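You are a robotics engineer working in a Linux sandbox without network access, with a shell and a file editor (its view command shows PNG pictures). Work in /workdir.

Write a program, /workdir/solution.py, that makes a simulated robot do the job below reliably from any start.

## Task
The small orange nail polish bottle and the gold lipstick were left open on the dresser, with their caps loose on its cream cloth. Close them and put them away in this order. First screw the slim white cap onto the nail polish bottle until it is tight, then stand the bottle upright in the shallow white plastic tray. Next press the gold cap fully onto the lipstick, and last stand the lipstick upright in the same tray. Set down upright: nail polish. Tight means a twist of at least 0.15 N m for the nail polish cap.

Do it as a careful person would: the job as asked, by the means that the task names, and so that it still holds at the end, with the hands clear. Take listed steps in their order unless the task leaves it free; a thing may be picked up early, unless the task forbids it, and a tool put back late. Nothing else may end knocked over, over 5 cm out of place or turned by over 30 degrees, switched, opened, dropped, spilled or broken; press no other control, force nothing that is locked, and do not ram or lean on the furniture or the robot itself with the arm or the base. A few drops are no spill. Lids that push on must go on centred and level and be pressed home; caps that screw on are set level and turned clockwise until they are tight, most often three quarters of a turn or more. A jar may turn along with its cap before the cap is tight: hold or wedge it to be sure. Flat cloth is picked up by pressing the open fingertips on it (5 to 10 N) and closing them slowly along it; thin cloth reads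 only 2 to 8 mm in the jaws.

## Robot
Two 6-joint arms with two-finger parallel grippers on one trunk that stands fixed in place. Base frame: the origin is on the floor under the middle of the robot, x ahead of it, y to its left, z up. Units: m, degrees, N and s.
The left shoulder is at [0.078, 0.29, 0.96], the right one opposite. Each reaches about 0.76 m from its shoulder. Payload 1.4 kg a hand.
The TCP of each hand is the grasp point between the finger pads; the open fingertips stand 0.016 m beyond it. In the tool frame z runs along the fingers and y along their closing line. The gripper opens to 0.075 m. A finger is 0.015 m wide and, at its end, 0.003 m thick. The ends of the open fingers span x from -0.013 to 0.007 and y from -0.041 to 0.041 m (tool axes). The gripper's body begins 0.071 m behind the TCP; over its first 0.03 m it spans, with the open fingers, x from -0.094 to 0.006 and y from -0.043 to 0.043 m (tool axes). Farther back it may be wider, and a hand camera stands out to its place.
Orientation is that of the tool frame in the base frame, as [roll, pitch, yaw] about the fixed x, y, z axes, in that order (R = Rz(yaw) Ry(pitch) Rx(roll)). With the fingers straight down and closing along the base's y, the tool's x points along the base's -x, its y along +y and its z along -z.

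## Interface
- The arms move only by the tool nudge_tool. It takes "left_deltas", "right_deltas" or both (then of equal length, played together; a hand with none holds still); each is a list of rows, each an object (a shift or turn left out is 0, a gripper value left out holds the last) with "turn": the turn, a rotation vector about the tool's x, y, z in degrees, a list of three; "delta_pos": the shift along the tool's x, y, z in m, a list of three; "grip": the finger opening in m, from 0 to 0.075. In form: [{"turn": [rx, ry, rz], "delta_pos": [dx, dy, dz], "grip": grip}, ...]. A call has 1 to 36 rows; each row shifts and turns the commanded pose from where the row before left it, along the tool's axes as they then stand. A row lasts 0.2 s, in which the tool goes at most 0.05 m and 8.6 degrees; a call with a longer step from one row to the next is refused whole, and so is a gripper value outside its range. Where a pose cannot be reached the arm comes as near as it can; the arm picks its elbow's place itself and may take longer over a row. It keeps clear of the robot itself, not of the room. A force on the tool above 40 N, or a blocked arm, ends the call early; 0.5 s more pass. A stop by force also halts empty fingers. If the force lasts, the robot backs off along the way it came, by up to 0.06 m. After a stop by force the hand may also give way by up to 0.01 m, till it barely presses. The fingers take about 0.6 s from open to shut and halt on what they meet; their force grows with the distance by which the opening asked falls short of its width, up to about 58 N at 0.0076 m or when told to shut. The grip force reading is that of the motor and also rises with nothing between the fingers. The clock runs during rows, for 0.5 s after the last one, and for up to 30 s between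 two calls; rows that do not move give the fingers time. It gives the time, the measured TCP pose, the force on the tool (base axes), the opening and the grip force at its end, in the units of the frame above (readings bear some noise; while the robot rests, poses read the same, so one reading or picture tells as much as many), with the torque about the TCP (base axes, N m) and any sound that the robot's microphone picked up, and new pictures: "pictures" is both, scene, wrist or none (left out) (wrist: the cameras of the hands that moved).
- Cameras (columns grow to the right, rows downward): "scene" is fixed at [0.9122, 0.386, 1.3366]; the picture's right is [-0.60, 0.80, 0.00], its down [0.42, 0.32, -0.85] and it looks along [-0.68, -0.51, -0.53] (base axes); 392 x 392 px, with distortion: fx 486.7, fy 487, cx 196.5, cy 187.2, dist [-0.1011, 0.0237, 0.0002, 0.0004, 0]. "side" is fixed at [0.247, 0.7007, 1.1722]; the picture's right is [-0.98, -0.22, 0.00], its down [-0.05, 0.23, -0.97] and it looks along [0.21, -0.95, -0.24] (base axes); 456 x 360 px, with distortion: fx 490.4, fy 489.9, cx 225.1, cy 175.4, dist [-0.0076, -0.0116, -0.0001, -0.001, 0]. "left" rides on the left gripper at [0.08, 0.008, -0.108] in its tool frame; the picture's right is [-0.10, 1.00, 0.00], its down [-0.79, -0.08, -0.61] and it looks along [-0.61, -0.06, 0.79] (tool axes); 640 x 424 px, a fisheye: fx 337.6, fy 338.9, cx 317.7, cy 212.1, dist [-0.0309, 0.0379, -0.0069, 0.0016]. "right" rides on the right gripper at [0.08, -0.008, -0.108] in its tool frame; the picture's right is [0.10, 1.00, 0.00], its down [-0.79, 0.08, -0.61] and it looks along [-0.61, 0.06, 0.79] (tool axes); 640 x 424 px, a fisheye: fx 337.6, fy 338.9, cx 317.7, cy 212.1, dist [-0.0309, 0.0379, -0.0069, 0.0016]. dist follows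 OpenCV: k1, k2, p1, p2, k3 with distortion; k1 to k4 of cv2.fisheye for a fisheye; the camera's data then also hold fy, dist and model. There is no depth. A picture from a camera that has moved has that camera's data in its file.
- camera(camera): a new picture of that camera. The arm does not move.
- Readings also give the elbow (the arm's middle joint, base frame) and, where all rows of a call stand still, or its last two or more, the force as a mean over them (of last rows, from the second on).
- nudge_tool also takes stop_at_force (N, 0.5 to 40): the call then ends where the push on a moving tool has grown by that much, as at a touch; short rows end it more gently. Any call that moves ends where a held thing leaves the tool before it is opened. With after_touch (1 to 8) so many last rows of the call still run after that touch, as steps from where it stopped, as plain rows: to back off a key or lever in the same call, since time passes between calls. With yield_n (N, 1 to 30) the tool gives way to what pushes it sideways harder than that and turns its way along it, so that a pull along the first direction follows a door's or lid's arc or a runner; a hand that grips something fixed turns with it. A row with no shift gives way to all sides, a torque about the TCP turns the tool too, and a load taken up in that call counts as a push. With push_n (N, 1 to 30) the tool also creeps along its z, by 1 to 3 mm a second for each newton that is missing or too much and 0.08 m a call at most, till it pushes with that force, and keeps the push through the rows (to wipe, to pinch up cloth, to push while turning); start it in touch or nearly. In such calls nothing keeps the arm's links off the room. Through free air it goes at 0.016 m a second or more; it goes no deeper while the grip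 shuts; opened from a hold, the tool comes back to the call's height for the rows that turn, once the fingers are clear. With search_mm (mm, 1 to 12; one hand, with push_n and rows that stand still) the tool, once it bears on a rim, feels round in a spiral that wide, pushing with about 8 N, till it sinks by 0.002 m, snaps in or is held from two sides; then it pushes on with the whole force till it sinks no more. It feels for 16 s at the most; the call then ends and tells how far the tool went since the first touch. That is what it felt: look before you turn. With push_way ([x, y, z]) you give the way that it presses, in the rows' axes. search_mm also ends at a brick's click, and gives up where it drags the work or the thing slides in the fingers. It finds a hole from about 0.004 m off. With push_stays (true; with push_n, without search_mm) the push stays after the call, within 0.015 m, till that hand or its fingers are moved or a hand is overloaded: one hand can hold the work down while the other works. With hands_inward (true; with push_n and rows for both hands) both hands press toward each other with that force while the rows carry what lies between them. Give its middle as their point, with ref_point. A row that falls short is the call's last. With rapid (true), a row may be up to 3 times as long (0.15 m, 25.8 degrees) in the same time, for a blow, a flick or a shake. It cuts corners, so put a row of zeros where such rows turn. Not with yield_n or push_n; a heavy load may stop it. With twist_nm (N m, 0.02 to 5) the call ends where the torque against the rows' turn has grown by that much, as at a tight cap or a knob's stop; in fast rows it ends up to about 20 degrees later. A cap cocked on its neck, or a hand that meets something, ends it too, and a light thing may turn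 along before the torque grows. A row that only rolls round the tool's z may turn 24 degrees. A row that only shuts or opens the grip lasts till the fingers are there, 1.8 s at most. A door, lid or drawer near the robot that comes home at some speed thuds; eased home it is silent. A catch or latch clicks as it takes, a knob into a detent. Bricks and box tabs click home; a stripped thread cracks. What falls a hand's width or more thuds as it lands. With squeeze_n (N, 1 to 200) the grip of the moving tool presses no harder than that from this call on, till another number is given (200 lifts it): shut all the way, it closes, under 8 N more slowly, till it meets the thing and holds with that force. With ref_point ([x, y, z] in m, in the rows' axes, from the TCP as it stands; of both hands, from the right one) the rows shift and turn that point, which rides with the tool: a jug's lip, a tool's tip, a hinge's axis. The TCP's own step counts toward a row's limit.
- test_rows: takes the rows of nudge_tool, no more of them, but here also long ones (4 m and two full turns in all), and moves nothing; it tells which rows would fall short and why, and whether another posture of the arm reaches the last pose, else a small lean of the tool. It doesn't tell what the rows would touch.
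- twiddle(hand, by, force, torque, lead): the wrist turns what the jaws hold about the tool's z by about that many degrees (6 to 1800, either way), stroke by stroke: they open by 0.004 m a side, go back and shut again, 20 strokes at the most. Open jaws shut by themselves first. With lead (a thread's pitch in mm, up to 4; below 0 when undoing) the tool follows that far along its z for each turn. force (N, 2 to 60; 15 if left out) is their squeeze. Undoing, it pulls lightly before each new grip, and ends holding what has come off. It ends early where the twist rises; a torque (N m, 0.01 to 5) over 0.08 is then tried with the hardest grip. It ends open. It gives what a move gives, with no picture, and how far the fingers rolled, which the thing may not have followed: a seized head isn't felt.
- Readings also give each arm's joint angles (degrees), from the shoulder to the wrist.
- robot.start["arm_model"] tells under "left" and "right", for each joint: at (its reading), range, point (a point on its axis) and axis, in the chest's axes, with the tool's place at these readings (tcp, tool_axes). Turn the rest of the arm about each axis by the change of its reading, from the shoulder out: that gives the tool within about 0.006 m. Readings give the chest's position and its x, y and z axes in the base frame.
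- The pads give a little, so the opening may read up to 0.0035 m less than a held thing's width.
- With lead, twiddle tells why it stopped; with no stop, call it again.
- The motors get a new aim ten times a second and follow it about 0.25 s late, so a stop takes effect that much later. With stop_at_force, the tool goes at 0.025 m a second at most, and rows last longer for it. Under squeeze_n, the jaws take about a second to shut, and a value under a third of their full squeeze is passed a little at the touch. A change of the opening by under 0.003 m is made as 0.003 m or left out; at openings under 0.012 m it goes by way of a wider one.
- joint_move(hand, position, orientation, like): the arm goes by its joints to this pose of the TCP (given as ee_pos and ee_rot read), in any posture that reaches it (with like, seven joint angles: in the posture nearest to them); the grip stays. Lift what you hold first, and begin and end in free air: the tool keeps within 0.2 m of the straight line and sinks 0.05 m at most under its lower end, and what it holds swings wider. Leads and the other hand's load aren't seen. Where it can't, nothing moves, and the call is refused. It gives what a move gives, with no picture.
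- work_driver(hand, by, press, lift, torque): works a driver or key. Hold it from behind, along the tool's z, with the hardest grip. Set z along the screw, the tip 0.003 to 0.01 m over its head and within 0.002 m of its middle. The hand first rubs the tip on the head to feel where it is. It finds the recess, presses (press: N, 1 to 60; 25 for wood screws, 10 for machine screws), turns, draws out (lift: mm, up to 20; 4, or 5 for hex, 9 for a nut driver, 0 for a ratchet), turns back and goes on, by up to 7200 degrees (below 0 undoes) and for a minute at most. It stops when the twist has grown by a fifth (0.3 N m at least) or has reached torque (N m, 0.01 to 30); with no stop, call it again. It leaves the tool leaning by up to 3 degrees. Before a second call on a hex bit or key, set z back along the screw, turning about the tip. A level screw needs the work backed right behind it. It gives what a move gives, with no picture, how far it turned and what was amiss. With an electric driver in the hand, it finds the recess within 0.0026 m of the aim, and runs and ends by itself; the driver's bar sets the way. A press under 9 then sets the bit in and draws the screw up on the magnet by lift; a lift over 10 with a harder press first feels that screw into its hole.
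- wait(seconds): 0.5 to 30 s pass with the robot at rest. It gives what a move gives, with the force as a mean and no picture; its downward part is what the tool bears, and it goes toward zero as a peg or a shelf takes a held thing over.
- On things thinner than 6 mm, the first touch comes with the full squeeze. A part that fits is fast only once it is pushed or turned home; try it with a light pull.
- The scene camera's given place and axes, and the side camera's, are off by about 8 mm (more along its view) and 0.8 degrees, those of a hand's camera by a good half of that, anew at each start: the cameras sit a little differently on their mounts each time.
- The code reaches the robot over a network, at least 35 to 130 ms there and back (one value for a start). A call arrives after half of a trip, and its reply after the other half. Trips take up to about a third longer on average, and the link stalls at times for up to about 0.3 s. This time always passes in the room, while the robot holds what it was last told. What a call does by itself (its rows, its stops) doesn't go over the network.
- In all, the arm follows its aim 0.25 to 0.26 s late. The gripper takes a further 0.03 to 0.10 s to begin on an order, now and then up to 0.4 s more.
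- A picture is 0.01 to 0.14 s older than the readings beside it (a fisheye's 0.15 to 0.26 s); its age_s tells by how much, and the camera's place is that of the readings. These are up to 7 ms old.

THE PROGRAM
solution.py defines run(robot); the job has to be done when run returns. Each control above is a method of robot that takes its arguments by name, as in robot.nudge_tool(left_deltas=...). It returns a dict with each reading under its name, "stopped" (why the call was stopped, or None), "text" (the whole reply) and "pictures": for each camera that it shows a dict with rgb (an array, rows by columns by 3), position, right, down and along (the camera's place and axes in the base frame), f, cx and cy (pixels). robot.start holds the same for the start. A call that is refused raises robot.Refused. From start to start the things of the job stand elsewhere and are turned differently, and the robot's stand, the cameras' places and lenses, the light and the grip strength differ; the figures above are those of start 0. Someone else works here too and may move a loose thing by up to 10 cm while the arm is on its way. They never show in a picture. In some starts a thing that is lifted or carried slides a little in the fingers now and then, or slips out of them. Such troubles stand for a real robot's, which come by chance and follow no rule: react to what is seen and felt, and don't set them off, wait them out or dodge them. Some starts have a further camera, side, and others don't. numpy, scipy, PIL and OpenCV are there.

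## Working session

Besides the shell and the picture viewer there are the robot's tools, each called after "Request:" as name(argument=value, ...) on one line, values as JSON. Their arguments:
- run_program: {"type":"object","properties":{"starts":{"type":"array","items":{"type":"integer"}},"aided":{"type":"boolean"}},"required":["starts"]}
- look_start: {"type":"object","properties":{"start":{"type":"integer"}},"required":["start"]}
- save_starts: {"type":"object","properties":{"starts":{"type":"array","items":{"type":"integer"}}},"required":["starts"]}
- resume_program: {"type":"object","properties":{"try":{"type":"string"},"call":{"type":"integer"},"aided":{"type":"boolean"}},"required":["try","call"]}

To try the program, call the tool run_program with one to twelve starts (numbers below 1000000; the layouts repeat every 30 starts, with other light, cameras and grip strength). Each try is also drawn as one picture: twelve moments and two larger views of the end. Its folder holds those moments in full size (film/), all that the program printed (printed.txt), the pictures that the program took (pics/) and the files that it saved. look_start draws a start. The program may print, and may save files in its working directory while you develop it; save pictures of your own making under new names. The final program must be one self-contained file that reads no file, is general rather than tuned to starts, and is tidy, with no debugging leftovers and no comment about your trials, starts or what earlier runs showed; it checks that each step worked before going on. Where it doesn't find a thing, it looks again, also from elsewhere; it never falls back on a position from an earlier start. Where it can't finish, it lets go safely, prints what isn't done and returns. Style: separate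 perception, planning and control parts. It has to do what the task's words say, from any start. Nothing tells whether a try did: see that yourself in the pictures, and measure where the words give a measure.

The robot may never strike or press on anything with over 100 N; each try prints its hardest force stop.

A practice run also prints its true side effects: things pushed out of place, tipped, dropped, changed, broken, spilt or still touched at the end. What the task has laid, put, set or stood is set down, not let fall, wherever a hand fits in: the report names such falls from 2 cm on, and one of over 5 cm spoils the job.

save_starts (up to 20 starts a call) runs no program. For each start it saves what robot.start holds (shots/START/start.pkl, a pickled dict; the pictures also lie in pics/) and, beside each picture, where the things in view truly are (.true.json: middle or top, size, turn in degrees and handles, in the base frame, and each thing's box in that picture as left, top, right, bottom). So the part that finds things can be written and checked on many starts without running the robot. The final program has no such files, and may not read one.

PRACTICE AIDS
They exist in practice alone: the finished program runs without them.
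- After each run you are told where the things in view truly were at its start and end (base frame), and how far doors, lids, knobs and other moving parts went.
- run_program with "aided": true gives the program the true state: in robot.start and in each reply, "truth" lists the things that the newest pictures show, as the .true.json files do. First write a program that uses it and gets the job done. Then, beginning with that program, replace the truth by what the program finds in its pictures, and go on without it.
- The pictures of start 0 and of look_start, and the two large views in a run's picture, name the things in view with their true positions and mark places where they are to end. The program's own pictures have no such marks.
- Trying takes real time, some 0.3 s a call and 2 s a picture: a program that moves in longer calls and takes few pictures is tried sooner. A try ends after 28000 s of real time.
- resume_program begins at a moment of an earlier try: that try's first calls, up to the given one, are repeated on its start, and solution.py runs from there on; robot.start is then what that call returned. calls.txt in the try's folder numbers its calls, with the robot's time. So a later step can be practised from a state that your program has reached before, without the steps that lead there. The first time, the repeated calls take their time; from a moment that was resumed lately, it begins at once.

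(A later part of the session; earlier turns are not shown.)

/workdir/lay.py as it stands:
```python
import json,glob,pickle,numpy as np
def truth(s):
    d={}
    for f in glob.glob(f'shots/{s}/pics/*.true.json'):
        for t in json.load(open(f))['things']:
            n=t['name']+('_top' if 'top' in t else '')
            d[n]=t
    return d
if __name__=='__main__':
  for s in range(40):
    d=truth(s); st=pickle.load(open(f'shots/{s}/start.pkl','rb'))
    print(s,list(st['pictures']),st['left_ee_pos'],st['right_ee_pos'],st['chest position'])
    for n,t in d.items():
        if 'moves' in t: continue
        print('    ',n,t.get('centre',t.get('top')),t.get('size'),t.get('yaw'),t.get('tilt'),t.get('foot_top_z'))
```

```bash
cd /workdir; cat > mont.py <<'E'
import pickle,numpy as np,cv2,sys
def mont(ims,cols,path,scale=1):
    h=max(i.shape[0] for i in ims); w=max(i.shape[1] for i in ims)
    rows=(len(ims)+cols-1)//cols
    M=np.zeros((rows*h,cols*w,3),np.uint8)
    for k,i in enumerate(ims):
        M[k//cols*h:k//cols*h+i.shape[0],k%cols*w:k%cols*w+i.shape[1]]=i
    if scale!=1: M=cv2.resize(M,None,fx=scale,fy=scale,interpolation=cv2.INTER_AREA if scale<1 else cv2.INTER_CUBIC)
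    cv2.imwrite(path,M[...,::-1])
if __name__=='__main__':
  for cam in ['scene','side','left','right']:
    ims=[]
    for s in range(0,20):
        st=pickle.load(open(f'shots/{s}/start.pkl','rb'))
        im=np.ascontiguousarray(st['pictures'][cam]['rgb']).copy()
        cv2.putText(im,str(s),(5,25),0,0.9,(255,255,0),2)
        ims.append(im)
    mont(ims,5 if cam in('scene','side') else 4,f'pics/m_{cam}.png',1 if cam=='scene' else 0.8)
E
python3 mont.py; python3 - <<'E'
import pickle,numpy as np
from lay import truth
for s in range(40):
    st=pickle.load(open(f'shots/{s}/start.pkl','rb'))
    d=truth(s)
    p=st['pictures']
    print(s,list(p),[ (c,np.round(p[c]['position'],2).tolist(),p[c]['rgb'].shape[:2],p[c]['f']) for c in ('scene','side') if c in p], st['left_ee_pos'], [k for k in ['nail polish','nail polish cap','lipstick','lipstick cap','pod tray'] if k not in d])
E
```

```text
0 ['scene', 'right', 'left', 'side'] [('scene', [0.91, 0.39, 1.34], (392, 392), 486.7), ('side', [0.25, 0.7, 1.17], (360, 456), 490.4)] [0.2996, 0.1448, 1.0242] []
1 ['scene', 'right', 'left', 'side'] [('scene', [0.42, 0.9, 1.49], (392, 392), 486.7), ('side', [1.0, 0.25, 1.26], (360, 456), 490.4)] [0.2608, 0.0761, 1.0244] []
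2 ['scene', 'right', 'left', 'side'] [('scene', [0.57, 0.62, 1.45], (392, 392), 486.7), ('side', [0.08, 1.02, 1.37], (360, 456), 490.4)] [0.2941, 0.1602, 1.0243] []
3 ['scene', 'right', 'left', 'side'] [('scene', [0.81, 0.12, 1.55], (392, 392), 423.4), ('side', [0.19, 0.62, 1.16], (360, 456), 490.4)] [0.2606, 0.0787, 1.0245] ['lipstick cap']
4 ['scene', 'right', 'left', 'side'] [('scene', [0.91, 0.35, 1.38], (392, 392), 468.5), ('side', [-0.24, -0.81, 1.14], (360, 456), 490.4)] [0.2889, 0.1655, 1.0238] []
5 ['scene', 'right', 'left', 'side'] [('scene', [0.96, 0.15, 1.41], (392, 392), 442.7), ('side', [0.42, 0.68, 1.26], (360, 456), 490.4)] [0.2997, 0.1436, 1.0244] []
6 ['scene', 'right', 'left', 'side'] [('scene', [0.39, 0.52, 1.46], (392, 392), 422.5), ('side', [1.02, 0.24, 1.26], (360, 456), 490.4)] [0.2636, 0.0661, 1.0244] ['lipstick cap']
7 ['scene', 'right', 'left', 'side'] [('scene', [0.95, 0.31, 1.42], (392, 392), 358.0), ('side', [0.68, 0.82, 1.12], (360, 456), 412.5)] [0.2418, 0.481, 1.0217] ['nail polish cap', 'lipstick cap']
8 ['scene', 'right', 'left', 'side'] [('scene', [1.19, 0.53, 1.54], (392, 392), 486.7), ('side', [0.06, 0.63, 1.27], (360, 456), 490.4)] [0.2968, 0.1539, 1.0235] []
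9 ['scene', 'right', 'left', 'side'] [('scene', [0.08, -0.5, 1.84], (392, 392), 486.7), ('side', [0.9, 0.52, 1.2], (360, 456), 490.4)] [0.2914, 0.1651, 1.0257] []
10 ['scene', 'right', 'left', 'side'] [('scene', [0.4, 0.56, 1.45], (392, 392), 452.8), ('side', [0.16, -0.66, 1.11], (360, 456), 478.8)] [0.2478, 0.1135, 1.0236] ['lipstick cap']
11 ['scene', 'right', 'left', 'side'] [('scene', [0.83, 0.42, 1.43], (392, 392), 486.7), ('side', [0.02, 0.63, 1.12], (360, 456), 490.4)] [0.3004, 0.149, 1.0237] []
12 ['scene', 'right', 'left', 'side'] [('scene', [0.89, 0.02, 1.51], (392, 392), 412.8), ('side', [0.4, 0.64, 1.21], (360, 456), 490.4)] [0.2583, 0.0857, 1.0246] []
13 ['scene', 'right', 'left', 'side'] [('scene', [0.47, 0.92, 1.49], (392, 392), 486.7), ('side', [0.85, 0.48, 1.26], (360, 456), 490.4)] [0.2581, 0.0914, 1.0236] ['lipstick cap']
14 ['scene', 'right', 'left', 'side'] [('scene', [0.97, 0.22, 1.39], (392, 392), 463.3), ('side', [0.33, 0.65, 1.25], (360, 456), 490.4)] [0.2592, 0.0879, 1.0236] ['lipstick cap']
15 ['scene', 'right', 'left', 'side'] [('scene', [0.97, 0.26, 1.41], (392, 392), 439.0), ('side', [0.5, 0.72, 1.26], (360, 456), 490.4)] [0.2879, 0.1709, 1.0237] []
16 ['scene', 'right', 'left', 'side'] [('scene', [0.97, 0.45, 1.79], (392, 392), 486.7), ('side', [1.03, 0.3, 1.2], (360, 456), 490.4)] [0.293, 0.1571, 1.0241] []
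17 ['scene', 'right', 'left', 'side'] [('scene', [0.88, 0.19, 1.46], (392, 392), 431.3), ('side', [0.41, 1.01, 1.28], (360, 456), 490.4)] [0.2492, 0.1075, 1.0236] []
18 ['scene', 'right', 'left', 'side'] [('scene', [1.01, 0.31, 1.37], (392, 392), 339.9), ('side', [0.75, 0.79, 1.1], (360, 456), 394.8)] [0.2622, 0.4607, 1.0213] ['nail polish cap', 'lipstick cap']
19 ['scene', 'right', 'left', 'side'] [('scene', [0.83, 0.26, 1.52], (392, 392), 421.8), ('side', [0.37, 0.7, 1.28], (360, 456), 490.4)] [0.2935, 0.159, 1.0239] []
20 ['scene', 'right', 'left', 'side'] [('scene', [0.82, 0.13, 1.54], (392, 392), 407.6), ('side', [0.25, 0.68, 1.18], (360, 456), 490.4)] [0.2549, 0.1108, 1.0226] []
21 ['scene', 'right', 'left', 'side'] [('scene', [1.17, 0.66, 1.49], (392, 392), 486.7), ('side', [0.51, 0.76, 1.11], (360, 456), 490.4)] [0.2901, 0.1608, 1.0237] ['lipstick cap']
22 ['scene', 'right', 'left', 'side'] [('scene', [0.72, 0.35, 1.56], (392, 392), 425.9), ('side', [0.12, 0.69, 1.21], (360, 456), 490.4)] [0.2892, 0.1643, 1.024] []
23 ['scene', 'right', 'left', 'side'] [('scene', [0.94, 0.25, 1.47], (392, 392), 411.6), ('side', [0.07, -0.97, 1.27], (360, 456), 490.4)] [0.3014, 0.1425, 1.0245] ['lipstick cap']
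24 ['scene', 'right', 'left', 'side'] [('scene', [0.69, 0.3, 1.57], (392, 392), 424.7), ('side', [0.49, 0.7, 1.14], (360, 456), 490.4)] [0.2972, 0.1502, 1.0241] []
25 ['scene', 'right', 'left', 'side'] [('scene', [0.44, 0.9, 1.6], (392, 392), 486.7), ('side', [0.07, 1.03, 1.15], (360, 456), 490.4)] [0.2922, 0.1641, 1.0236] []
26 ['scene', 'right', 'left', 'side'] [('scene', [0.89, 0.27, 1.4], (392, 392), 482.5), ('side', [0.16, 0.91, 1.38], (360, 456), 490.4)] [0.2612, 0.0762, 1.025] ['lipstick cap']
27 ['scene', 'right', 'left', 'side'] [('scene', [0.76, 0.42, 1.5], (392, 392), 486.7), ('side', [0.28, 0.73, 1.15], (360, 456), 490.4)] [0.295, 0.1581, 1.0238] []
28 ['scene', 'right', 'left', 'side'] [('scene', [0.88, 0.36, 1.38], (392, 392), 486.7), ('side', [0.23, 0.69, 1.16], (360, 456), 490.4)] [0.2566, 0.0954, 1.0239] []
29 ['scene', 'right', 'left', 'side'] [('scene', [0.91, 0.23, 1.45], (392, 392), 429.3), ('side', [0.52, 0.69, 1.19], (360, 456), 490.4)] [0.252, 0.1071, 1.0235] ['lipstick cap']
30 ['scene', 'right', 'left', 'side'] [('scene', [0.85, 0.57, 1.38], (392, 392), 323.0), ('side', [0.69, 1.17, 1.25], (360, 456), 490.4)] [0.2621, 0.461, 1.0214] ['nail polish cap', 'lipstick cap']
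31 ['scene', 'right', 'left', 'side'] [('scene', [0.79, 0.27, 1.5], (392, 392), 486.7), ('side', [0.06, 0.58, 1.13], (360, 456), 490.4)] [0.2628, 0.0773, 1.0239] []
32 ['scene', 'right', 'left', 'side'] [('scene', [0.85, 0.26, 1.58], (392, 392), 413.4), ('side', [0.48, 0.78, 1.21], (360, 456), 490.4)] [0.2841, 0.1774, 1.0238] ['lipstick cap']
33 ['scene', 'right', 'left', 'side'] [('scene', [0.97, 0.1, 1.39], (392, 392), 453.1), ('side', [0.44, 0.96, 1.33], (360, 456), 490.4)] [0.2613, 0.0755, 1.0245] ['lipstick cap']
34 ['scene', 'right', 'left', 'side'] [('scene', [0.85, 0.47, 1.33], (392, 392), 486.7), ('side', [0.19, 0.98, 1.4], (360, 456), 490.4)] [0.2951, 0.1541, 1.0241] []
35 ['scene', 'right', 'left', 'side'] [('scene', [0.82, 0.29, 1.5], (392, 392), 457.7), ('side', [0.44, 0.72, 1.12], (360, 456), 490.4)] [0.3001, 0.1454, 1.0243] []
36 ['scene', 'right', 'left', 'side'] [('scene', [0.92, 0.07, 1.49], (392, 392), 419.5), ('side', [0.41, 0.69, 1.14], (360, 456), 490.4)] [0.2585, 0.0889, 1.024] ['lipstick cap']
37 ['scene', 'right', 'left', 'side'] [('scene', [1.12, 0.57, 1.58], (392, 392), 486.7), ('side', [0.24, 1.11, 1.21], (360, 456), 490.4)] [0.2729, 0.1908, 1.0234] []
38 ['scene', 'right', 'left', 'side'] [('scene', [1.14, 0.43, 1.68], (392, 392), 486.7), ('side', [0.89, 0.57, 1.14], (360, 456), 490.4)] [0.2859, 0.1685, 1.024] ['lipstick cap']
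39 ['scene', 'right', 'left', 'side'] [('scene', [0.87, 0.43, 1.37], (392, 392), 480.9), ('side', [0.33, 0.72, 1.23], (360, 456), 490.4)] [0.2837, 0.1792, 1.0243] []
```

View /workdir/pics/m_scene.png

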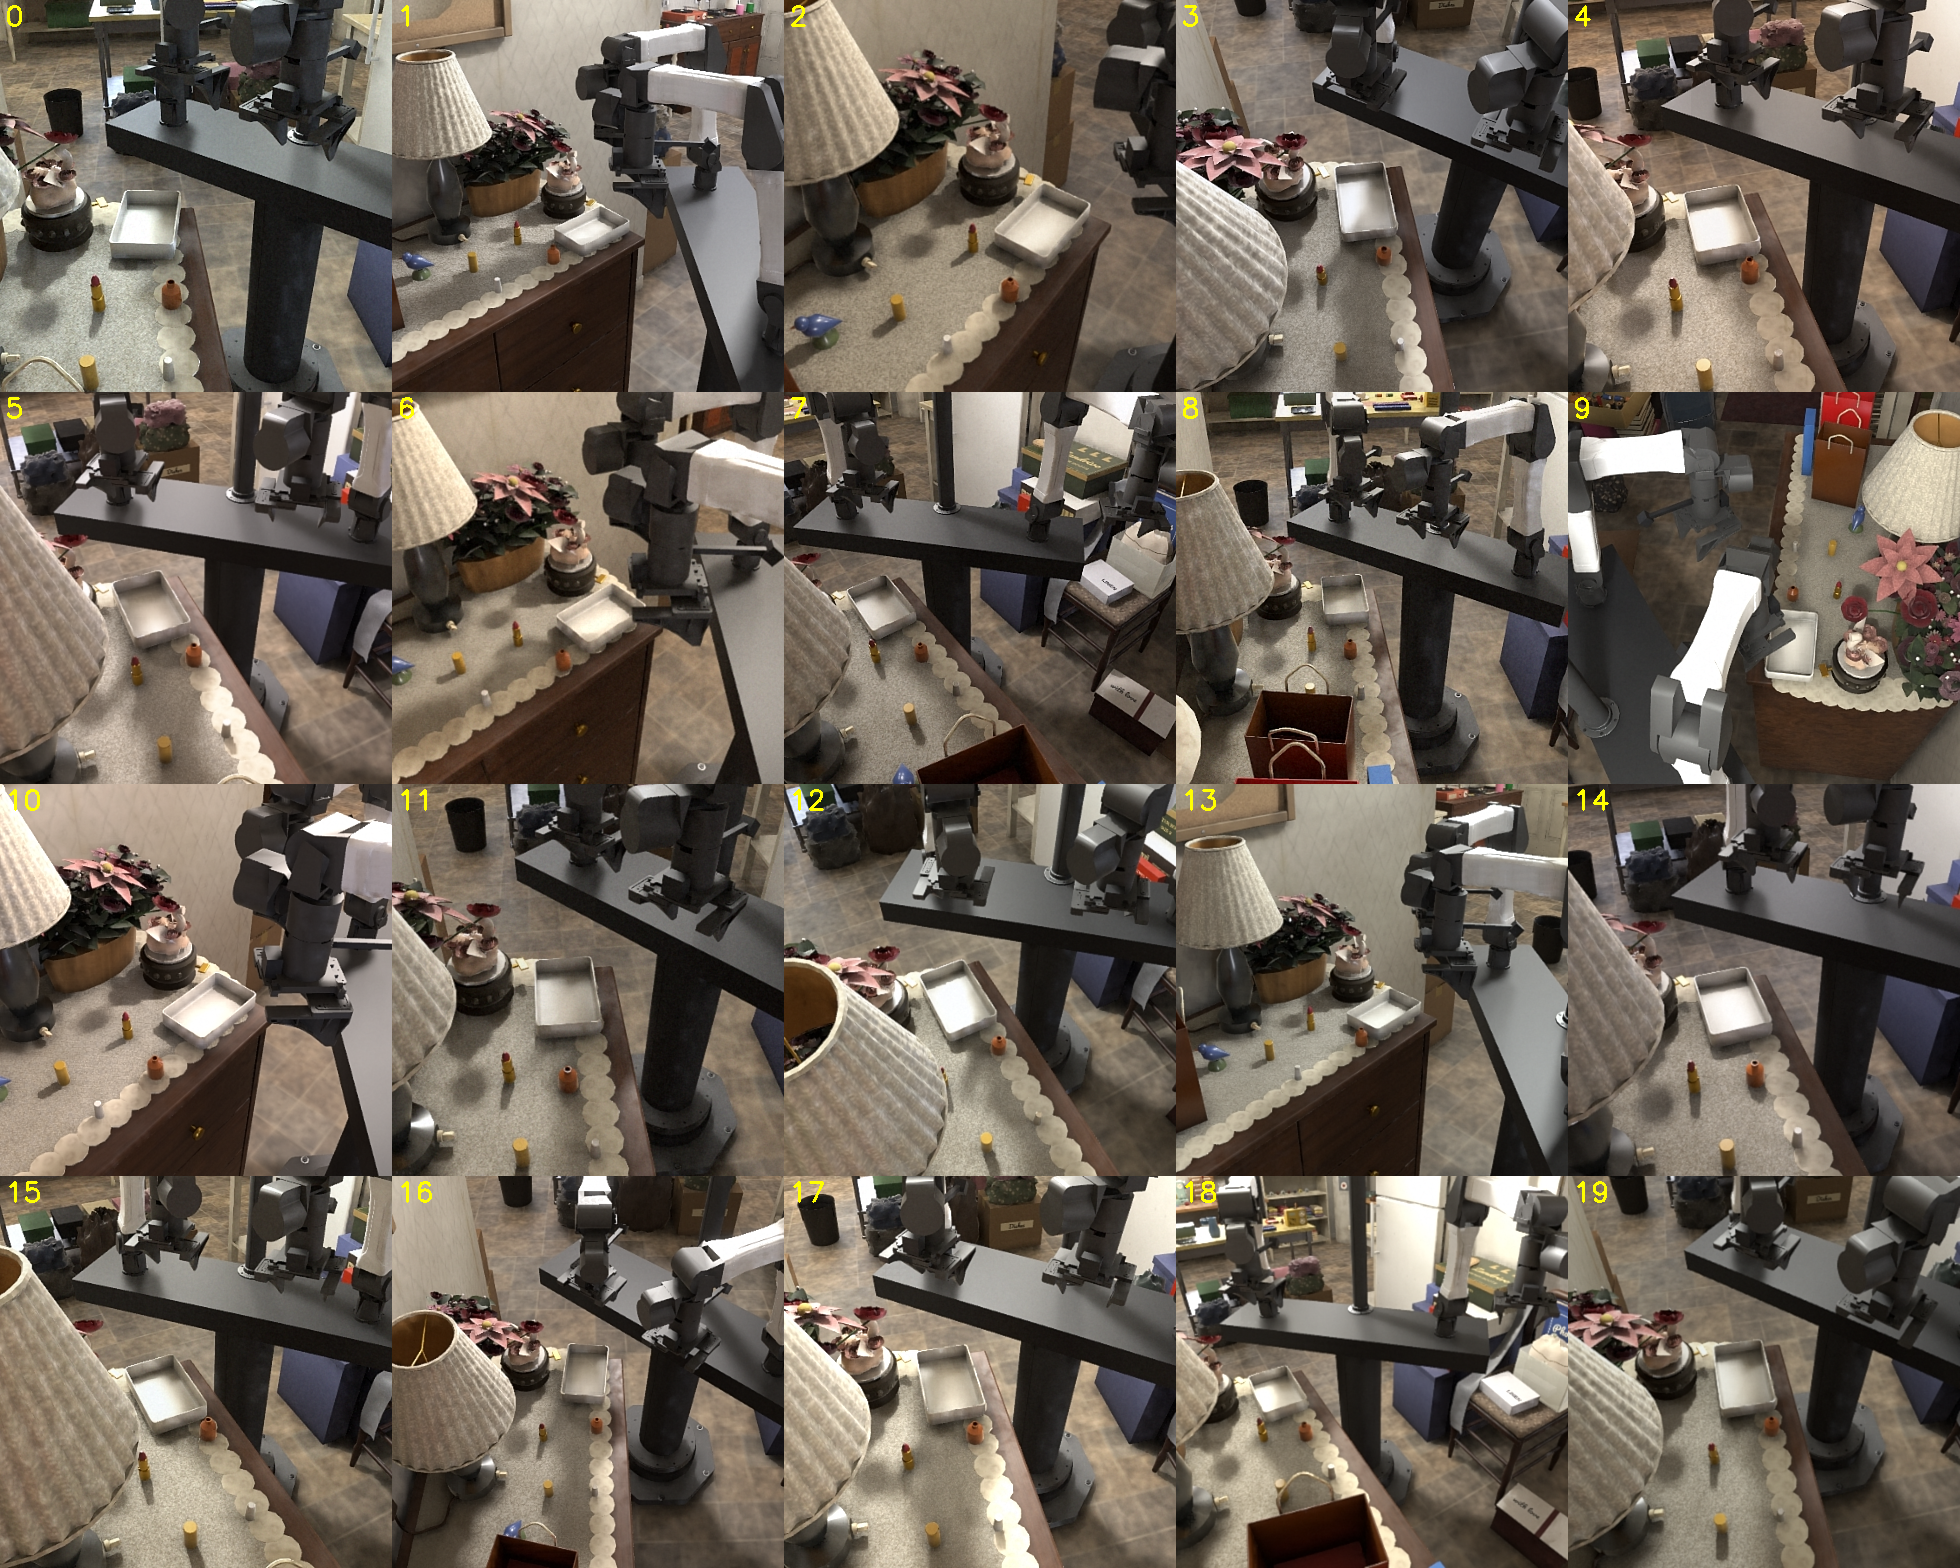

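View /workdir/pics/m_side.png

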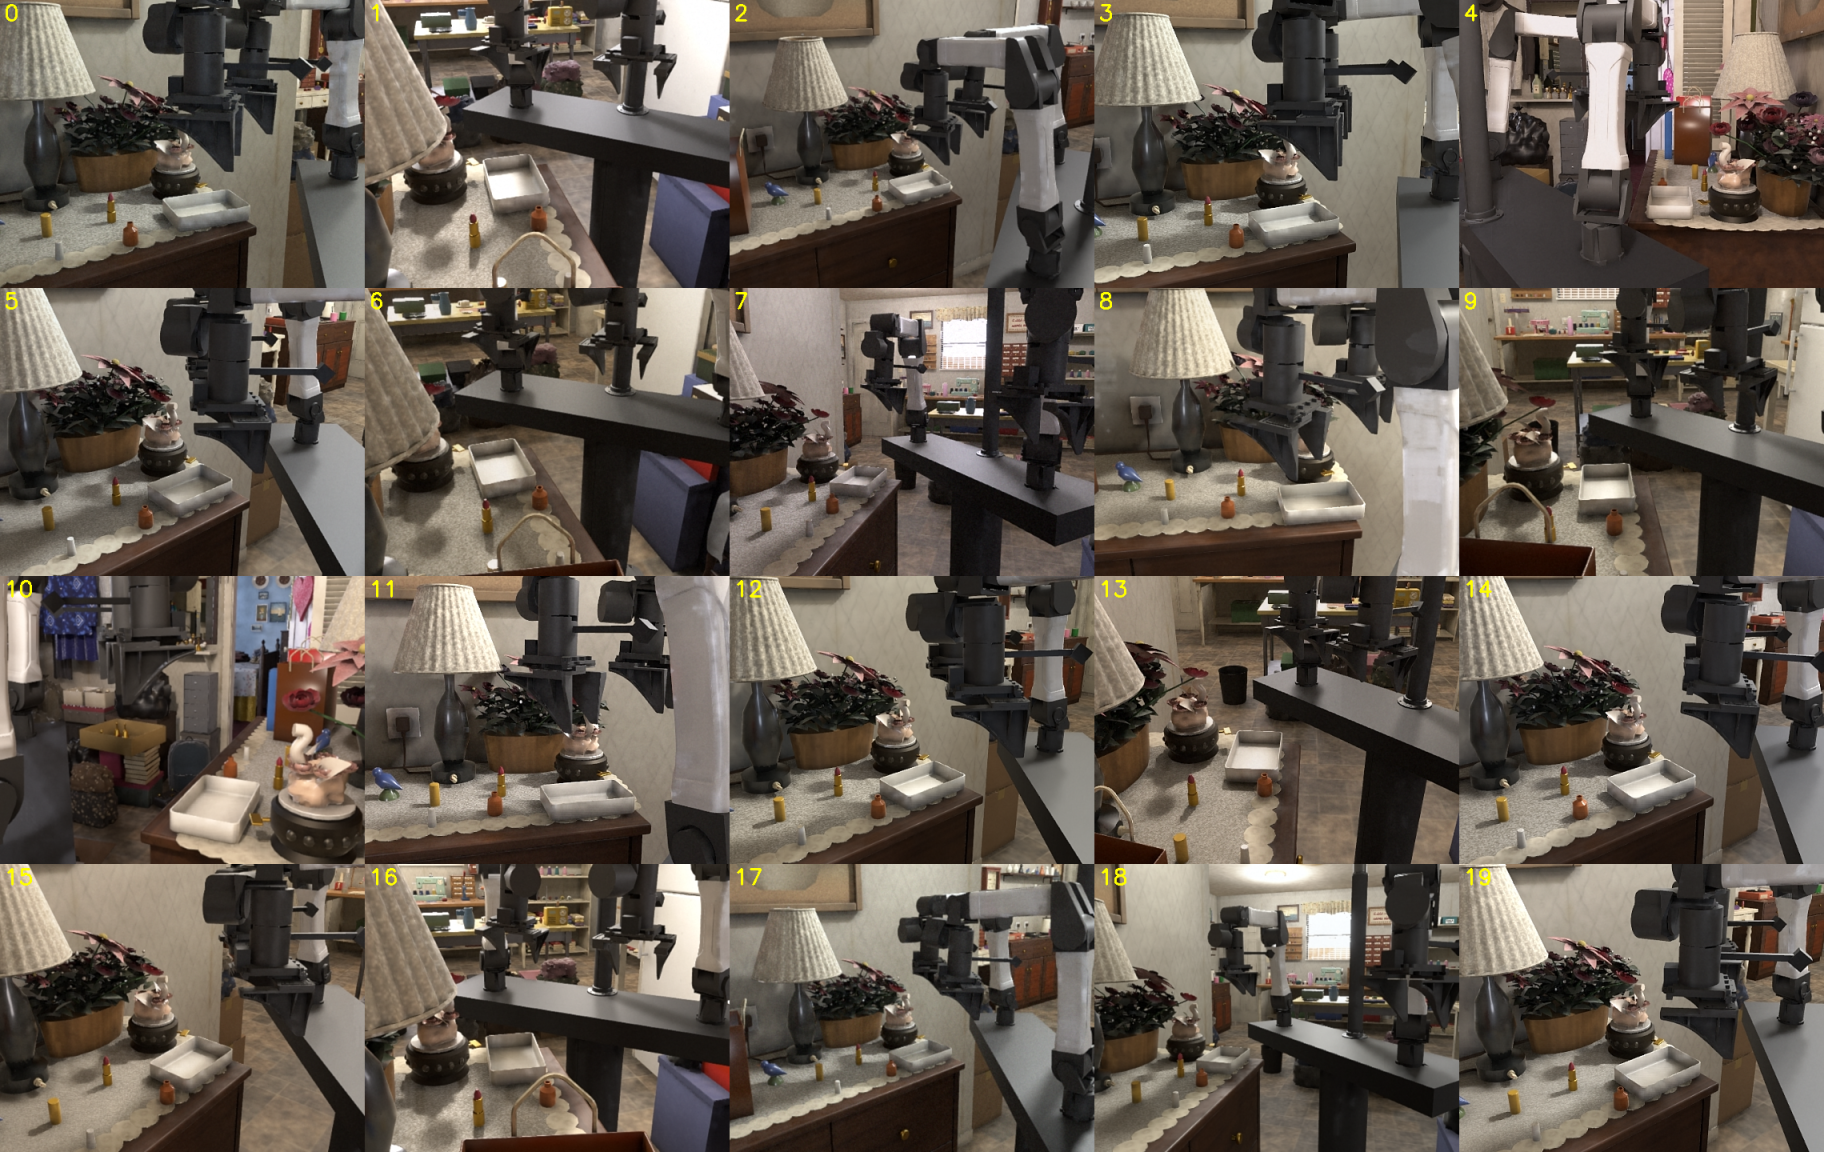

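```bash
cd /workdir; python3 - <<'E'
import pickle,numpy as np,cv2
from mont import mont
st=pickle.load(open('shots/0/start.pkl','rb'))
st2=pickle.load(open('shots/2/start.pkl','rb'))
mont([st['pictures']['left']['rgb'],st['pictures']['right']['rgb'],st2['pictures']['left']['rgb'],st2['pictures']['right']['rgb']],2,'pics/w.png',1.5)
from lay import truth
for s in range(40):
    d=truth(s)
    mb=d['music box']; yaw=np.radians(mb['yaw']+70+90); c=np.array(mb['centre'][:2])
    R=np.array([[np.cos(yaw),np.sin(yaw)],[-np.sin(yaw),np.cos(yaw)]])
    print(s,mb['yaw']+160,c,[ (np.round(R@(np.array(d[k]['centre'][:2])-c),3).tolist() if k in d else None) for k in ['nail polish','nail polish cap','lipstick','lipstick cap','pod tray']], (d['pod tray']['yaw']-mb['yaw']-160+90)%180-90)
E
```

```text
0 43.0 [ 0.476 -0.238] [[0.207, 0.19], [0.339, 0.176], [0.204, 0.081], [0.339, 0.076], [0.013, 0.161]] -9.0
1 42.0 [ 0.457 -0.276] [[0.181, 0.172], [0.34, 0.174], [0.2, 0.054], [0.34, 0.074], [0.039, 0.154]] 0.0
2 51.0 [ 0.538 -0.157] [[0.205, 0.19], [0.342, 0.172], [0.158, 0.08], [0.341, 0.073], [0.041, 0.154]] 0.0
3 39.0 [ 0.444 -0.298] [[0.172, 0.175], [0.34, 0.174], [0.201, 0.054], None, [0.041, 0.155]] 0.0
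4 48.0 [ 0.489 -0.207] [[0.17, 0.179], [0.339, 0.177], [0.2, 0.056], [0.34, 0.077], [0.039, 0.154]] 0.0
5 39.0 [ 0.447 -0.25 ] [[0.187, 0.187], [0.34, 0.174], [0.19, 0.08], [0.34, 0.075], [0.04, 0.156]] 0.0
6 43.0 [ 0.479 -0.285] [[0.178, 0.199], [0.338, 0.178], [0.213, 0.092], None, [0.039, 0.155]] 0.0
7 48.0 [ 0.477 -0.182] [[0.223, 0.165], None, [0.173, 0.082], None, [0.039, 0.155]] 0.0
8 40.0 [ 0.468 -0.201] [[0.211, 0.163], [0.341, 0.173], [0.178, 0.08], [0.34, 0.074], [0.014, 0.167]] 0.0
9 50.0 [ 0.5   -0.192] [[0.184, 0.168], [0.34, 0.175], [0.199, 0.055], [0.34, 0.076], [0.04, 0.155]] 0.0
10 50.0 [ 0.493 -0.237] [[0.218, 0.183], [0.339, 0.176], [0.191, 0.078], None, [0.04, 0.155]] 0.0
11 48.0 [ 0.481 -0.17 ] [[0.223, 0.146], [0.34, 0.174], [0.2, 0.055], [0.34, 0.074], [0.04, 0.154]] 0.0
12 40.0 [ 0.453 -0.313] [[0.181, 0.181], [0.34, 0.174], [0.2, 0.054], [0.34, 0.074], [0.04, 0.155]] 0.0
13 45.0 [ 0.479 -0.256] [[0.158, 0.186], [0.34, 0.173], [0.199, 0.054], None, [0.04, 0.155]] 0.0
14 44.0 [ 0.49  -0.266] [[0.214, 0.149], [0.341, 0.172], [0.2, 0.053], None, [0.04, 0.154]] 0.0
15 47.0 [ 0.509 -0.177] [[0.164, 0.189], [0.339, 0.176], [0.2, 0.055], [0.339, 0.076], [0.039, 0.154]] 0.0
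16 40.0 [ 0.452 -0.2  ] [[0.172, 0.182], [0.338, 0.177], [0.199, 0.056], [0.339, 0.077], [0.011, 0.154]] -5.0
17 39.0 [ 0.431 -0.258] [[0.171, 0.177], [0.341, 0.174], [0.201, 0.054], [0.341, 0.074], [0.041, 0.155]] 0.0
18 44.0 [ 0.485 -0.236] [[0.212, 0.168], None, [0.171, 0.082], None, [0.04, 0.155]] 0.0
19 43.0 [ 0.48  -0.215] [[0.167, 0.191], [0.34, 0.175], [0.212, 0.076], [0.339, 0.075], [0.039, 0.155]] 0.0
20 45.0 [ 0.453 -0.254] [[0.208, 0.191], [0.34, 0.172], [0.201, 0.076], [0.339, 0.072], [0.04, 0.155]] 0.0
21 48.0 [ 0.549 -0.193] [[0.213, 0.151], [0.339, 0.177], [0.199, 0.057], None, [0.039, 0.156]] 0.0
22 49.0 [ 0.482 -0.159] [[0.215, 0.179], [0.338, 0.178], [0.179, 0.083], [0.339, 0.078], [0.039, 0.155]] 0.0
23 46.0 [ 0.526 -0.196] [[0.223, 0.159], [0.34, 0.175], [0.153, 0.107], None, [-0.008, 0.163]] -5.0
24 44.0 [ 0.463 -0.232] [[0.211, 0.159], [0.341, 0.173], [0.201, 0.054], [0.34, 0.073], [-0.018, 0.151]] 2.0
25 52.0 [ 0.499 -0.206] [[0.217, 0.158], [0.341, 0.175], [0.139, 0.077], [0.34, 0.075], [0.04, 0.155]] 0.0
26 42.0 [ 0.465 -0.303] [[0.215, 0.149], [0.339, 0.175], [0.199, 0.055], None, [0.04, 0.155]] 0.0
27 48.0 [ 0.512 -0.179] [[0.178, 0.178], [0.339, 0.176], [0.2, 0.056], [0.34, 0.076], [0.039, 0.155]] 0.0
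28 47.0 [ 0.454 -0.21 ] [[0.179, 0.174], [0.339, 0.178], [0.199, 0.056], [0.339, 0.077], [0.039, 0.155]] 0.0
29 41.0 [ 0.459 -0.216] [[0.198, 0.165], [0.338, 0.177], [0.199, 0.056], None, [0.039, 0.156]] 0.0
30 43.0 [ 0.476 -0.238] [[0.207, 0.19], None, [0.204, 0.081], None, [0.013, 0.161]] -9.0
31 42.0 [ 0.457 -0.276] [[0.181, 0.172], [0.34, 0.174], [0.2, 0.054], [0.34, 0.074], [0.039, 0.154]] 0.0
32 51.0 [ 0.538 -0.157] [[0.205, 0.19], [0.342, 0.172], [0.158, 0.08], None, [0.041, 0.154]] 0.0
33 39.0 [ 0.444 -0.298] [[0.172, 0.175], [0.34, 0.174], [0.201, 0.054], None, [0.041, 0.155]] 0.0
34 48.0 [ 0.489 -0.207] [[0.17, 0.179], [0.339, 0.177], [0.2, 0.056], [0.34, 0.077], [0.039, 0.154]] 0.0
35 39.0 [ 0.447 -0.25 ] [[0.187, 0.187], [0.34, 0.174], [0.19, 0.08], [0.34, 0.075], [0.04, 0.156]] 0.0
36 43.0 [ 0.479 -0.285] [[0.178, 0.199], [0.338, 0.178], [0.213, 0.092], None, [0.039, 0.155]] 0.0
37 48.0 [ 0.477 -0.182] [[0.223, 0.165], [0.34, 0.175], [0.173, 0.082], [0.34, 0.076], [0.039, 0.155]] 0.0
38 40.0 [ 0.468 -0.201] [[0.211, 0.163], [0.341, 0.173], [0.178, 0.08], None, [0.014, 0.167]] 0.0
39 50.0 [ 0.5   -0.192] [[0.184, 0.168], [0.34, 0.175], [0.199, 0.055], [0.339, 0.075], [0.04, 0.155]] 0.0
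```

View /workdir/pics/w.png

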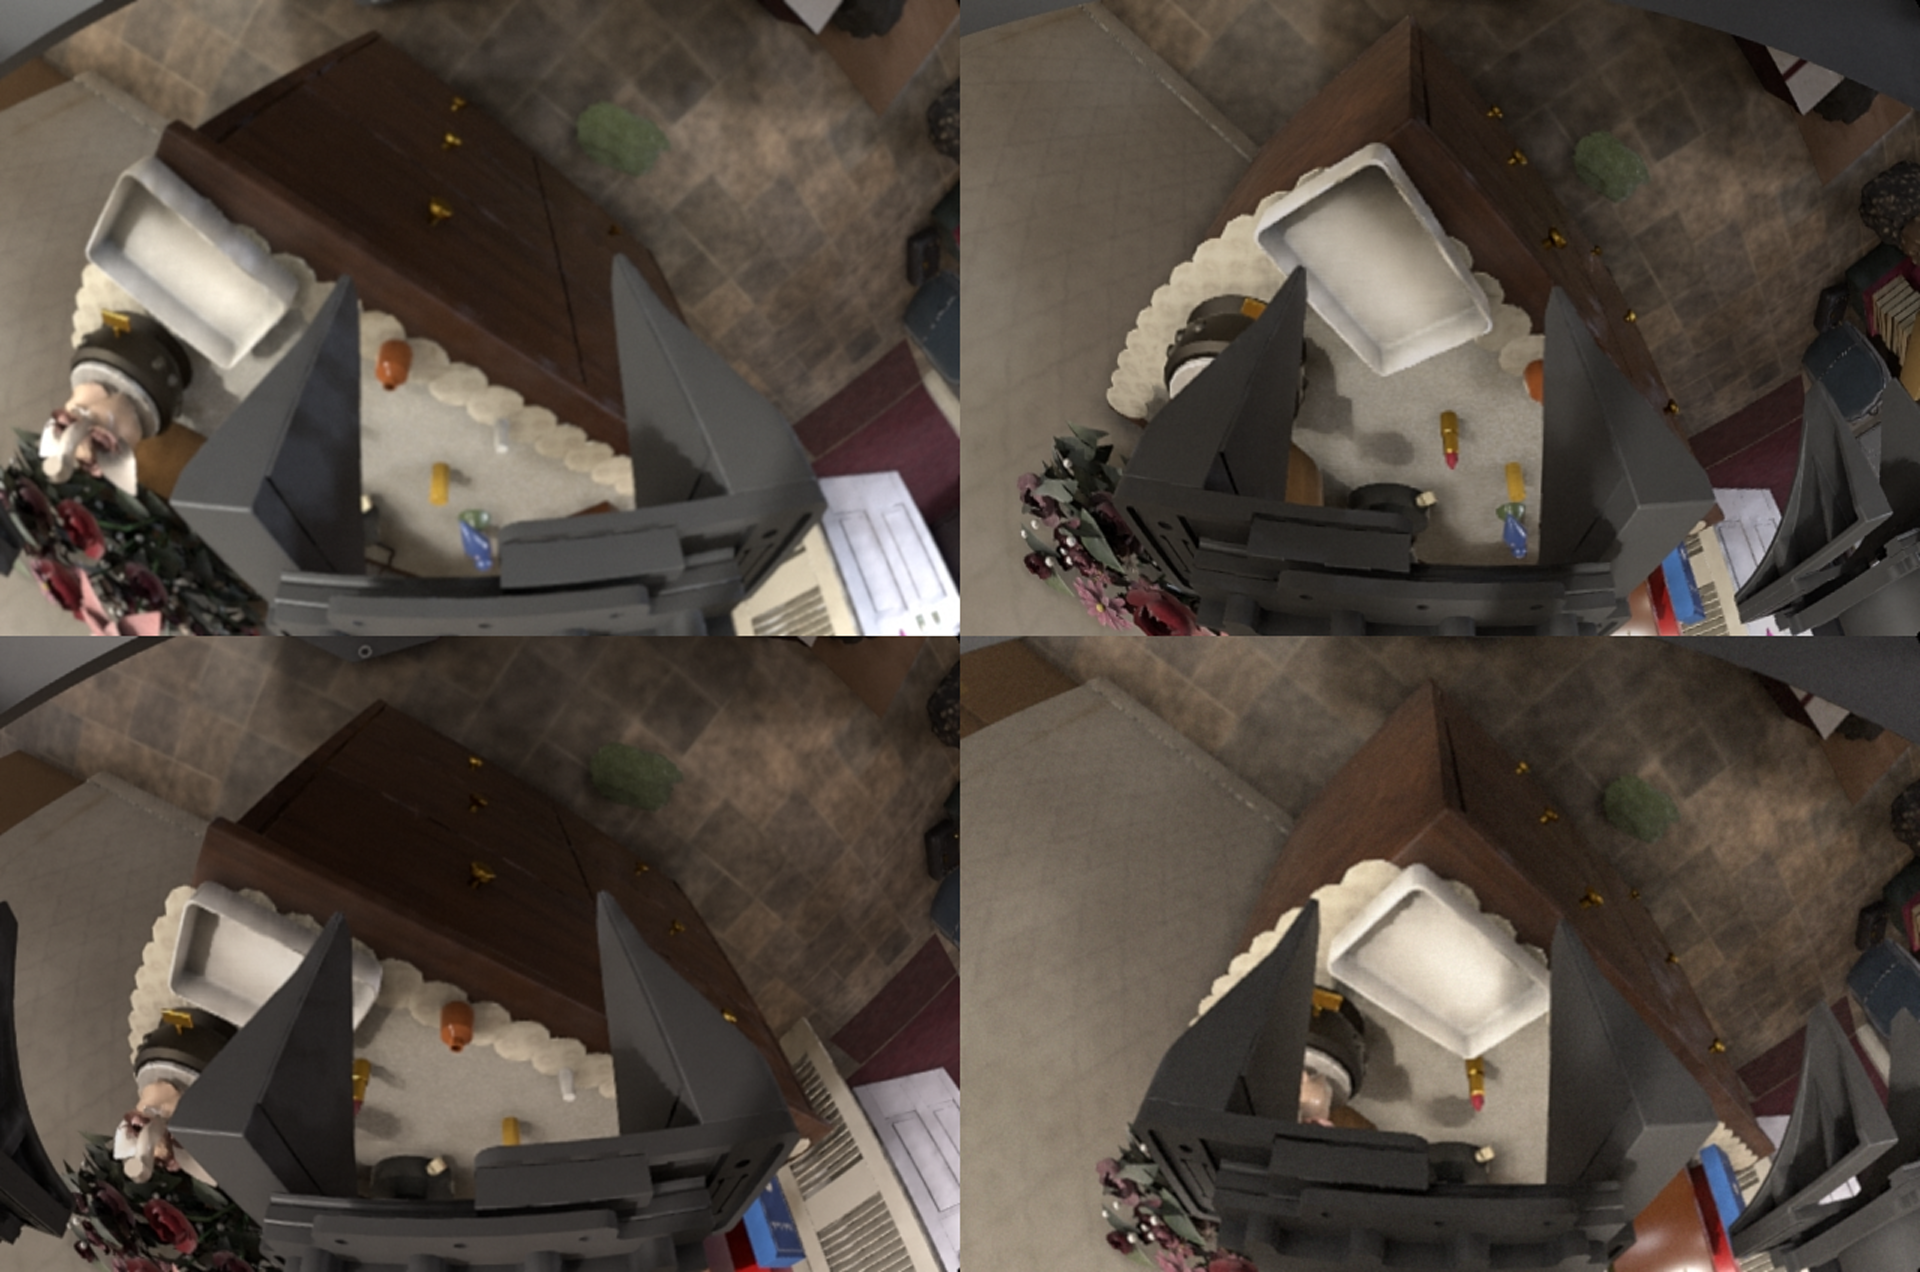

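```bash
cd /workdir; cat > kin.py <<'E'
import numpy as np,pickle
from scipy.spatial.transform import Rotation as Rot
from scipy.optimize import least_squares
def rv(v): return Rot.from_rotvec(v).as_matrix()
def rodr(a,t):
    K=np.array([[0,-a[2],a[1]],[a[2],0,-a[0]],[-a[1],a[0],0]])
    return np.eye(3)+np.sin(t)*K+(1-np.cos(t))*K@K
class Arm:
    def __init__(s,start,h):
        m=start['arm_model'][h]; idx=[0,1,3,4,5,6]
        s.at=np.array(m['at'])[idx]; s.rng=np.array(m['range'])[idx]
        s.c=np.array(start['chest position'])
        s.pt=np.array(m['point'])[idx]+s.c; s.ax=np.array(m['axis'])[idx]; s.ax/=np.linalg.norm(s.ax,axis=1)[:,None]
        s.tcp=np.array(m['tcp'])+s.c; s.R=Rot.from_matrix(np.array(m['tool_axes']).T).as_matrix()
    def fk(s,q):
        R=np.eye(3);t=np.zeros(3);P=[];A=[]
        for i in range(6):
            p=R@s.pt[i]+t;a=R@s.ax[i];P.append(p);A.append(a)
            Q=rodr(a,np.radians(q[i]-s.at[i]));R=Q@R;t=Q@(t-p)+p
        return R@s.tcp+t,R@s.R,np.array(P),np.array(A)
    def ik(s,p,R,q0=None,margin=1):
        q=np.array(s.at if q0 is None else q0,float)
        for it in range(80):
            pp,RR,P,A=s.fk(q)
            e=np.r_[p-pp,0.2*Rot.from_matrix(R@RR.T).as_rotvec()]
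            if np.linalg.norm(e)<1e-4:break
            J=np.r_[np.cross(A,pp-P).T,0.2*A.T]
            dq=np.degrees(J.T@np.linalg.solve(J@J.T+1e-4*np.eye(6),e))
            dq*=min(1,15/np.abs(dq).max())
            q=np.clip(q+dq,s.rng[:,0]+margin,s.rng[:,1]-margin)
        return q,np.linalg.norm(e)
def ori(az,tilt):
    return rv([0,0,np.radians(az)])@rv([0,-np.radians(tilt),0])@np.diag([-1.,1,-1])
E
python3 - <<'E'
from kin import *
from lay import truth
st=pickle.load(open('shots/0/start.pkl','rb'))
L=Arm(st,'left');Rr=Arm(st,'right')
np.set_printoptions(precision=3,suppress=True,linewidth=200)
print(ori(0,30))
print(L.fk([0,0,90,0,90,0])[2], L.fk([0,90,2,0,90,0])[2], L.fk([0,90,2,0,90,0])[0])
for name,p in [('wcap',[0.602,0.039,0.828]),('gcap',[0.666,-0.038,0.838]),('gcap0',[0.672,0.049,0.838]),('bottle',[0.498,0.042,0.87]),('lip',[0.57,-0.1,0.87]),('tray',[0.38,-0.13,0.87])]:
  for A,h in ((L,'L'),(Rr,'R')):
    p=np.array(p);az0=np.degrees(np.arctan2(*(p-A.pt[0])[1::-1]))
    print(name,h,round(az0),np.linalg.norm((p-A.pt[0])[:2]).round(3))
    for daz in range(-120,121,30):
        ok=[t for t in range(-70,91,10) if A.ik(p,ori(az0+daz,t))[1]<1e-3]
        if ok: print('    ',daz,ok)
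E
```

```text
[[-0.866  0.     0.5  ]
 [ 0.     1.     0.   ]
 [-0.5    0.    -0.866]]
[[0.06  0.3   0.919]
 [0.08  0.3   0.96 ]
 [0.08  0.3   1.224]
 [0.325 0.3   1.284]
 [0.399 0.3   1.324]
 [0.434 0.3   1.284]] [[0.06  0.3   0.919]
 [0.08  0.3   0.96 ]
 [0.344 0.3   0.96 ]
 [0.591 0.3   1.012]
 [0.666 0.3   1.048]
 [0.7   0.3   1.008]] [0.829 0.3   0.959]
wcap L -26 0.602
     -60 [50, 60, 70, 80, 90]
     -30 [40, 50, 60, 70, 80, 90]
     0 [30, 40, 50, 60, 70, 80, 90]
     30 [40, 50, 60, 70, 80, 90]
     60 [50, 60, 70, 80, 90]
     120 [-50, -40]
wcap R 32 0.639
     -60 [70, 80, 90]
     -30 [50, 60, 70, 80, 90]
     0 [40, 50, 60, 70, 80, 90]
     30 [50, 60, 70, 80, 90]
     60 [70, 80, 90]
gcap L -29 0.694
     -30 [60, 70, 80, 90]
     0 [60, 70, 80, 90]
     30 [60, 70, 80, 90]
gcap R 23 0.66
     -60 [80, 90]
     -30 [50, 60, 70, 80, 90]
     0 [50, 60, 70, 80, 90]
     30 [50, 60, 70, 80, 90]
     60 [80, 90]
gcap0 L -22 0.662
     -60 [80, 90]
     -30 [50, 60, 70, 80, 90]
     0 [50, 60, 70, 80, 90]
     30 [50, 60, 70, 80, 90]
     60 [80, 90]
gcap0 R 30 0.705
     -30 [70, 80, 90]
     0 [60, 70, 80, 90]
     30 [70, 80, 90]
bottle L -31 0.509
     -120 [-60, -50, -40, -30, -20, -10, 0]
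     -90 [0, 10]
     -60 [10, 20, 30, 40, 50, 60, 70, 80, 90]
     -30 [10, 20, 30, 40, 50, 60, 70, 80, 90]
     0 [10, 20, 30, 40, 50, 60, 70, 80]
     30 [10, 20, 30, 40, 50, 60, 70, 80, 90]
     60 [10, 20, 30, 40, 50, 60, 70, 80, 90]
     90 [0, 10]
     120 [-60, -50, -40, -30, -20, -10, 0]
bottle R 38 0.556
     -120 [-60, -50, -40, -30, -20]
     -60 [40, 50, 60, 70, 80, 90]
     -30 [30, 40, 50, 60, 70, 80, 90]
     0 [20, 30, 40, 50, 60, 70, 80, 90]
     30 [30, 40, 50, 60, 70, 80, 90]
     60 [40, 50, 60, 70, 80, 90]
     120 [-50, -40, -30, -20]
lip L -38 0.648
     -60 [80, 90]
     -30 [50, 60, 70, 80, 90]
     0 [50, 60, 70, 80, 90]
     30 [50, 60, 70, 80, 90]
     60 [80, 90]
lip R 21 0.548
     -120 [-60, -50, -40, -30, -20, -10]
     -60 [30, 40, 50, 60, 70, 80, 90]
     -30 [20, 30, 40, 50, 60, 70, 80, 90]
     0 [20, 30, 40, 50, 60, 70, 80, 90]
     30 [20, 30, 40, 50, 60, 70, 80, 90]
     60 [30, 40, 50, 60, 70, 80, 90]
     120 [-60, -50, -40, -30, -20, -10]
tray L -53 0.536
     -120 [-60, -50, -40, -30, -20, -10]
     -60 [30, 40, 50, 60, 70, 80, 90]
     -30 [20, 30, 40, 50, 60, 70, 80, 90]
     0 [20, 30, 40, 50, 60, 70, 80, 90]
     30 [20, 30, 40, 50, 60, 70, 80, 90]
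     60 [30, 40, 50, 60, 70, 80, 90]
     120 [-60, -50, -40, -30, -20, -10]
tray R 28 0.362
     -120 [-70, -60, -50, -40, -30, -20, -10, 0]
     -90 [-60, -50, -40, -30, -20, -10, 0, 10, 20, 30, 40, 50]
     -60 [-30, -20, -10, 0, 10, 20, 30, 40, 50, 60, 70, 80]
     -30 [-20, -10, 0, 10, 20, 30, 40, 50, 60, 70, 80]
     0 [-10, 0, 10, 20, 30, 40, 50, 60, 70]
     30 [-20, -10, 0, 10, 20, 30, 40, 50, 60, 70, 80]
     60 [-30, -20, -10, 0, 10, 20, 30, 40, 50, 60, 70, 80]
     90 [-60, -50, -40, -30, -20, -10, 0, 10, 20, 30, 40, 50]
     120 [-70, -60, -50, -40, -30, -20, -10, 0]
```

```bash
cd /workdir; cat > devlib.py <<'E'
import numpy as np,pickle,time,os
from scipy.spatial.transform import Rotation as Rot
np.set_printoptions(precision=4,suppress=True,linewidth=200)
def rv(v): return Rot.from_rotvec(v).as_matrix()
def ori(az,tilt):
    return rv([0,0,np.radians(az)])@rv([0,-np.radians(tilt),0])@np.diag([-1.,1,-1])
class Dev:
    def __init__(s,robot):
        s.r=robot; s.last=robot.start; s.cmd={h:s.pose(h) for h in('left','right')}; s.log=[]; s.truth={}; s.upd(robot.start)
    def upd(s,o):
        if 'left_ee_pos' in o or 'right_ee_pos' in o: s.last={**s.last,**o}
        for t in o.get('truth') or []:
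            s.truth[t['name']+('_top' if 'top' in t else '')]=t
        s.log.append({k:v for k,v in o.items() if k!='arm_model'})
        return o
    def pose(s,h):
        return np.array(s.last[h+'_ee_pos']),Rot.from_euler('xyz',s.last[h+'_ee_rot'],degrees=True).as_matrix()
    def rows(s,h,p,R,step=0.03,ang=7,n=None,grip=None):
        p0,R0=s.cmd[h]; w=Rot.from_matrix(R0.T@R).as_rotvec()
        n=n or max(1,int(np.ceil(max(np.linalg.norm(p-p0)/step,np.degrees(np.linalg.norm(w))/ang))))
        rows=[]
        for i in range(n):
            Ri=R0@rv(w*i/n)
            rows.append({'delta_pos':(Ri.T@(p-p0)/n).tolist(),'turn':np.degrees(w/n).tolist()})
        if grip is not None: rows[0]['grip']=grip
        s.cmd[h]=(np.array(p,float),R)
        return rows
    def go(s,h,p,R,step=0.03,ang=7,n=None,grip=None,still=0,**kw):
        rows=s.rows(h,np.array(p,float),R,step,ang,n,grip)+[{'delta_pos':[0,0,0]}]*still
        o=s.upd(s.r.nudge_tool(**{h+'_deltas':rows},**kw)); s.rep(h,o); return o
    def rep(s,h,o):
        p,R=s.pose(h); pc,Rc=s.cmd[h]
        print(h,'t',o['t'],'p',p,'err mm',np.round((p-pc)*1000,1),'deg',np.round(np.degrees(Rot.from_matrix(R@Rc.T).as_rotvec()),1),'F',o.get(h+'_ft_force'),'T',o.get(h+'_torque'),'w',o.get(h+'_width'),o.get(h+'_grip_force'),o['stopped'])
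    def cam(s,c):
        return s.upd(s.r.camera(camera=c))
    def T(s,n): return np.array(s.truth[n]['centre'])
    def save(s): pickle.dump(s.log,open('log.pkl','wb'))
E
cat > exp.py <<'E'
def run(robot):
    d=Dev(robot)
    print(os.getcwd(),[a for a in dir(robot) if not a.startswith('_')])
    print(d.truth.keys())
    c=d.T('nail polish cap')
    o=d.go('left',[0.45,0.17,0.95],ori(-20,35),pictures='wrist')
    print(o['text']); print(o.keys())
    o=d.go('left',[0.45,0.17,0.95],ori(-20,35))
    o=d.go('left',[0.45,0.17,0.95],ori(-20,35))
    o=d.go('left',c+[-0.05,0.018,0.07],ori(-20,40),pictures='wrist')
    o=d.cam('left');print(o['text']); print(o.keys())
    p,R=d.cmd['left']
    for dv in ([0.002,0,0],)*4+([-0.002,0,0],)*4+([0,0.002,0],)*4+([0,-0.002,0],)*4+([0,0,0.002],)*4+([0,0,-0.002],)*4:
        p=p+dv; d.go('left',p,R)
    o=d.go('left',c+[-0.04,0.014,0.035],ori(-20,40),pictures='both')
    b=d.T('nail polish')
    o=d.go('right',[0.38,-0.05,0.98],ori(38,40),pictures='wrist')
    o=d.go('right',b+[-0.03,-0.025,0.08],ori(38,40),pictures='both')
    d.cam('side')
    d.save()
E
cat devlib.py exp.py > solution.py
```

```text
(no output)
```

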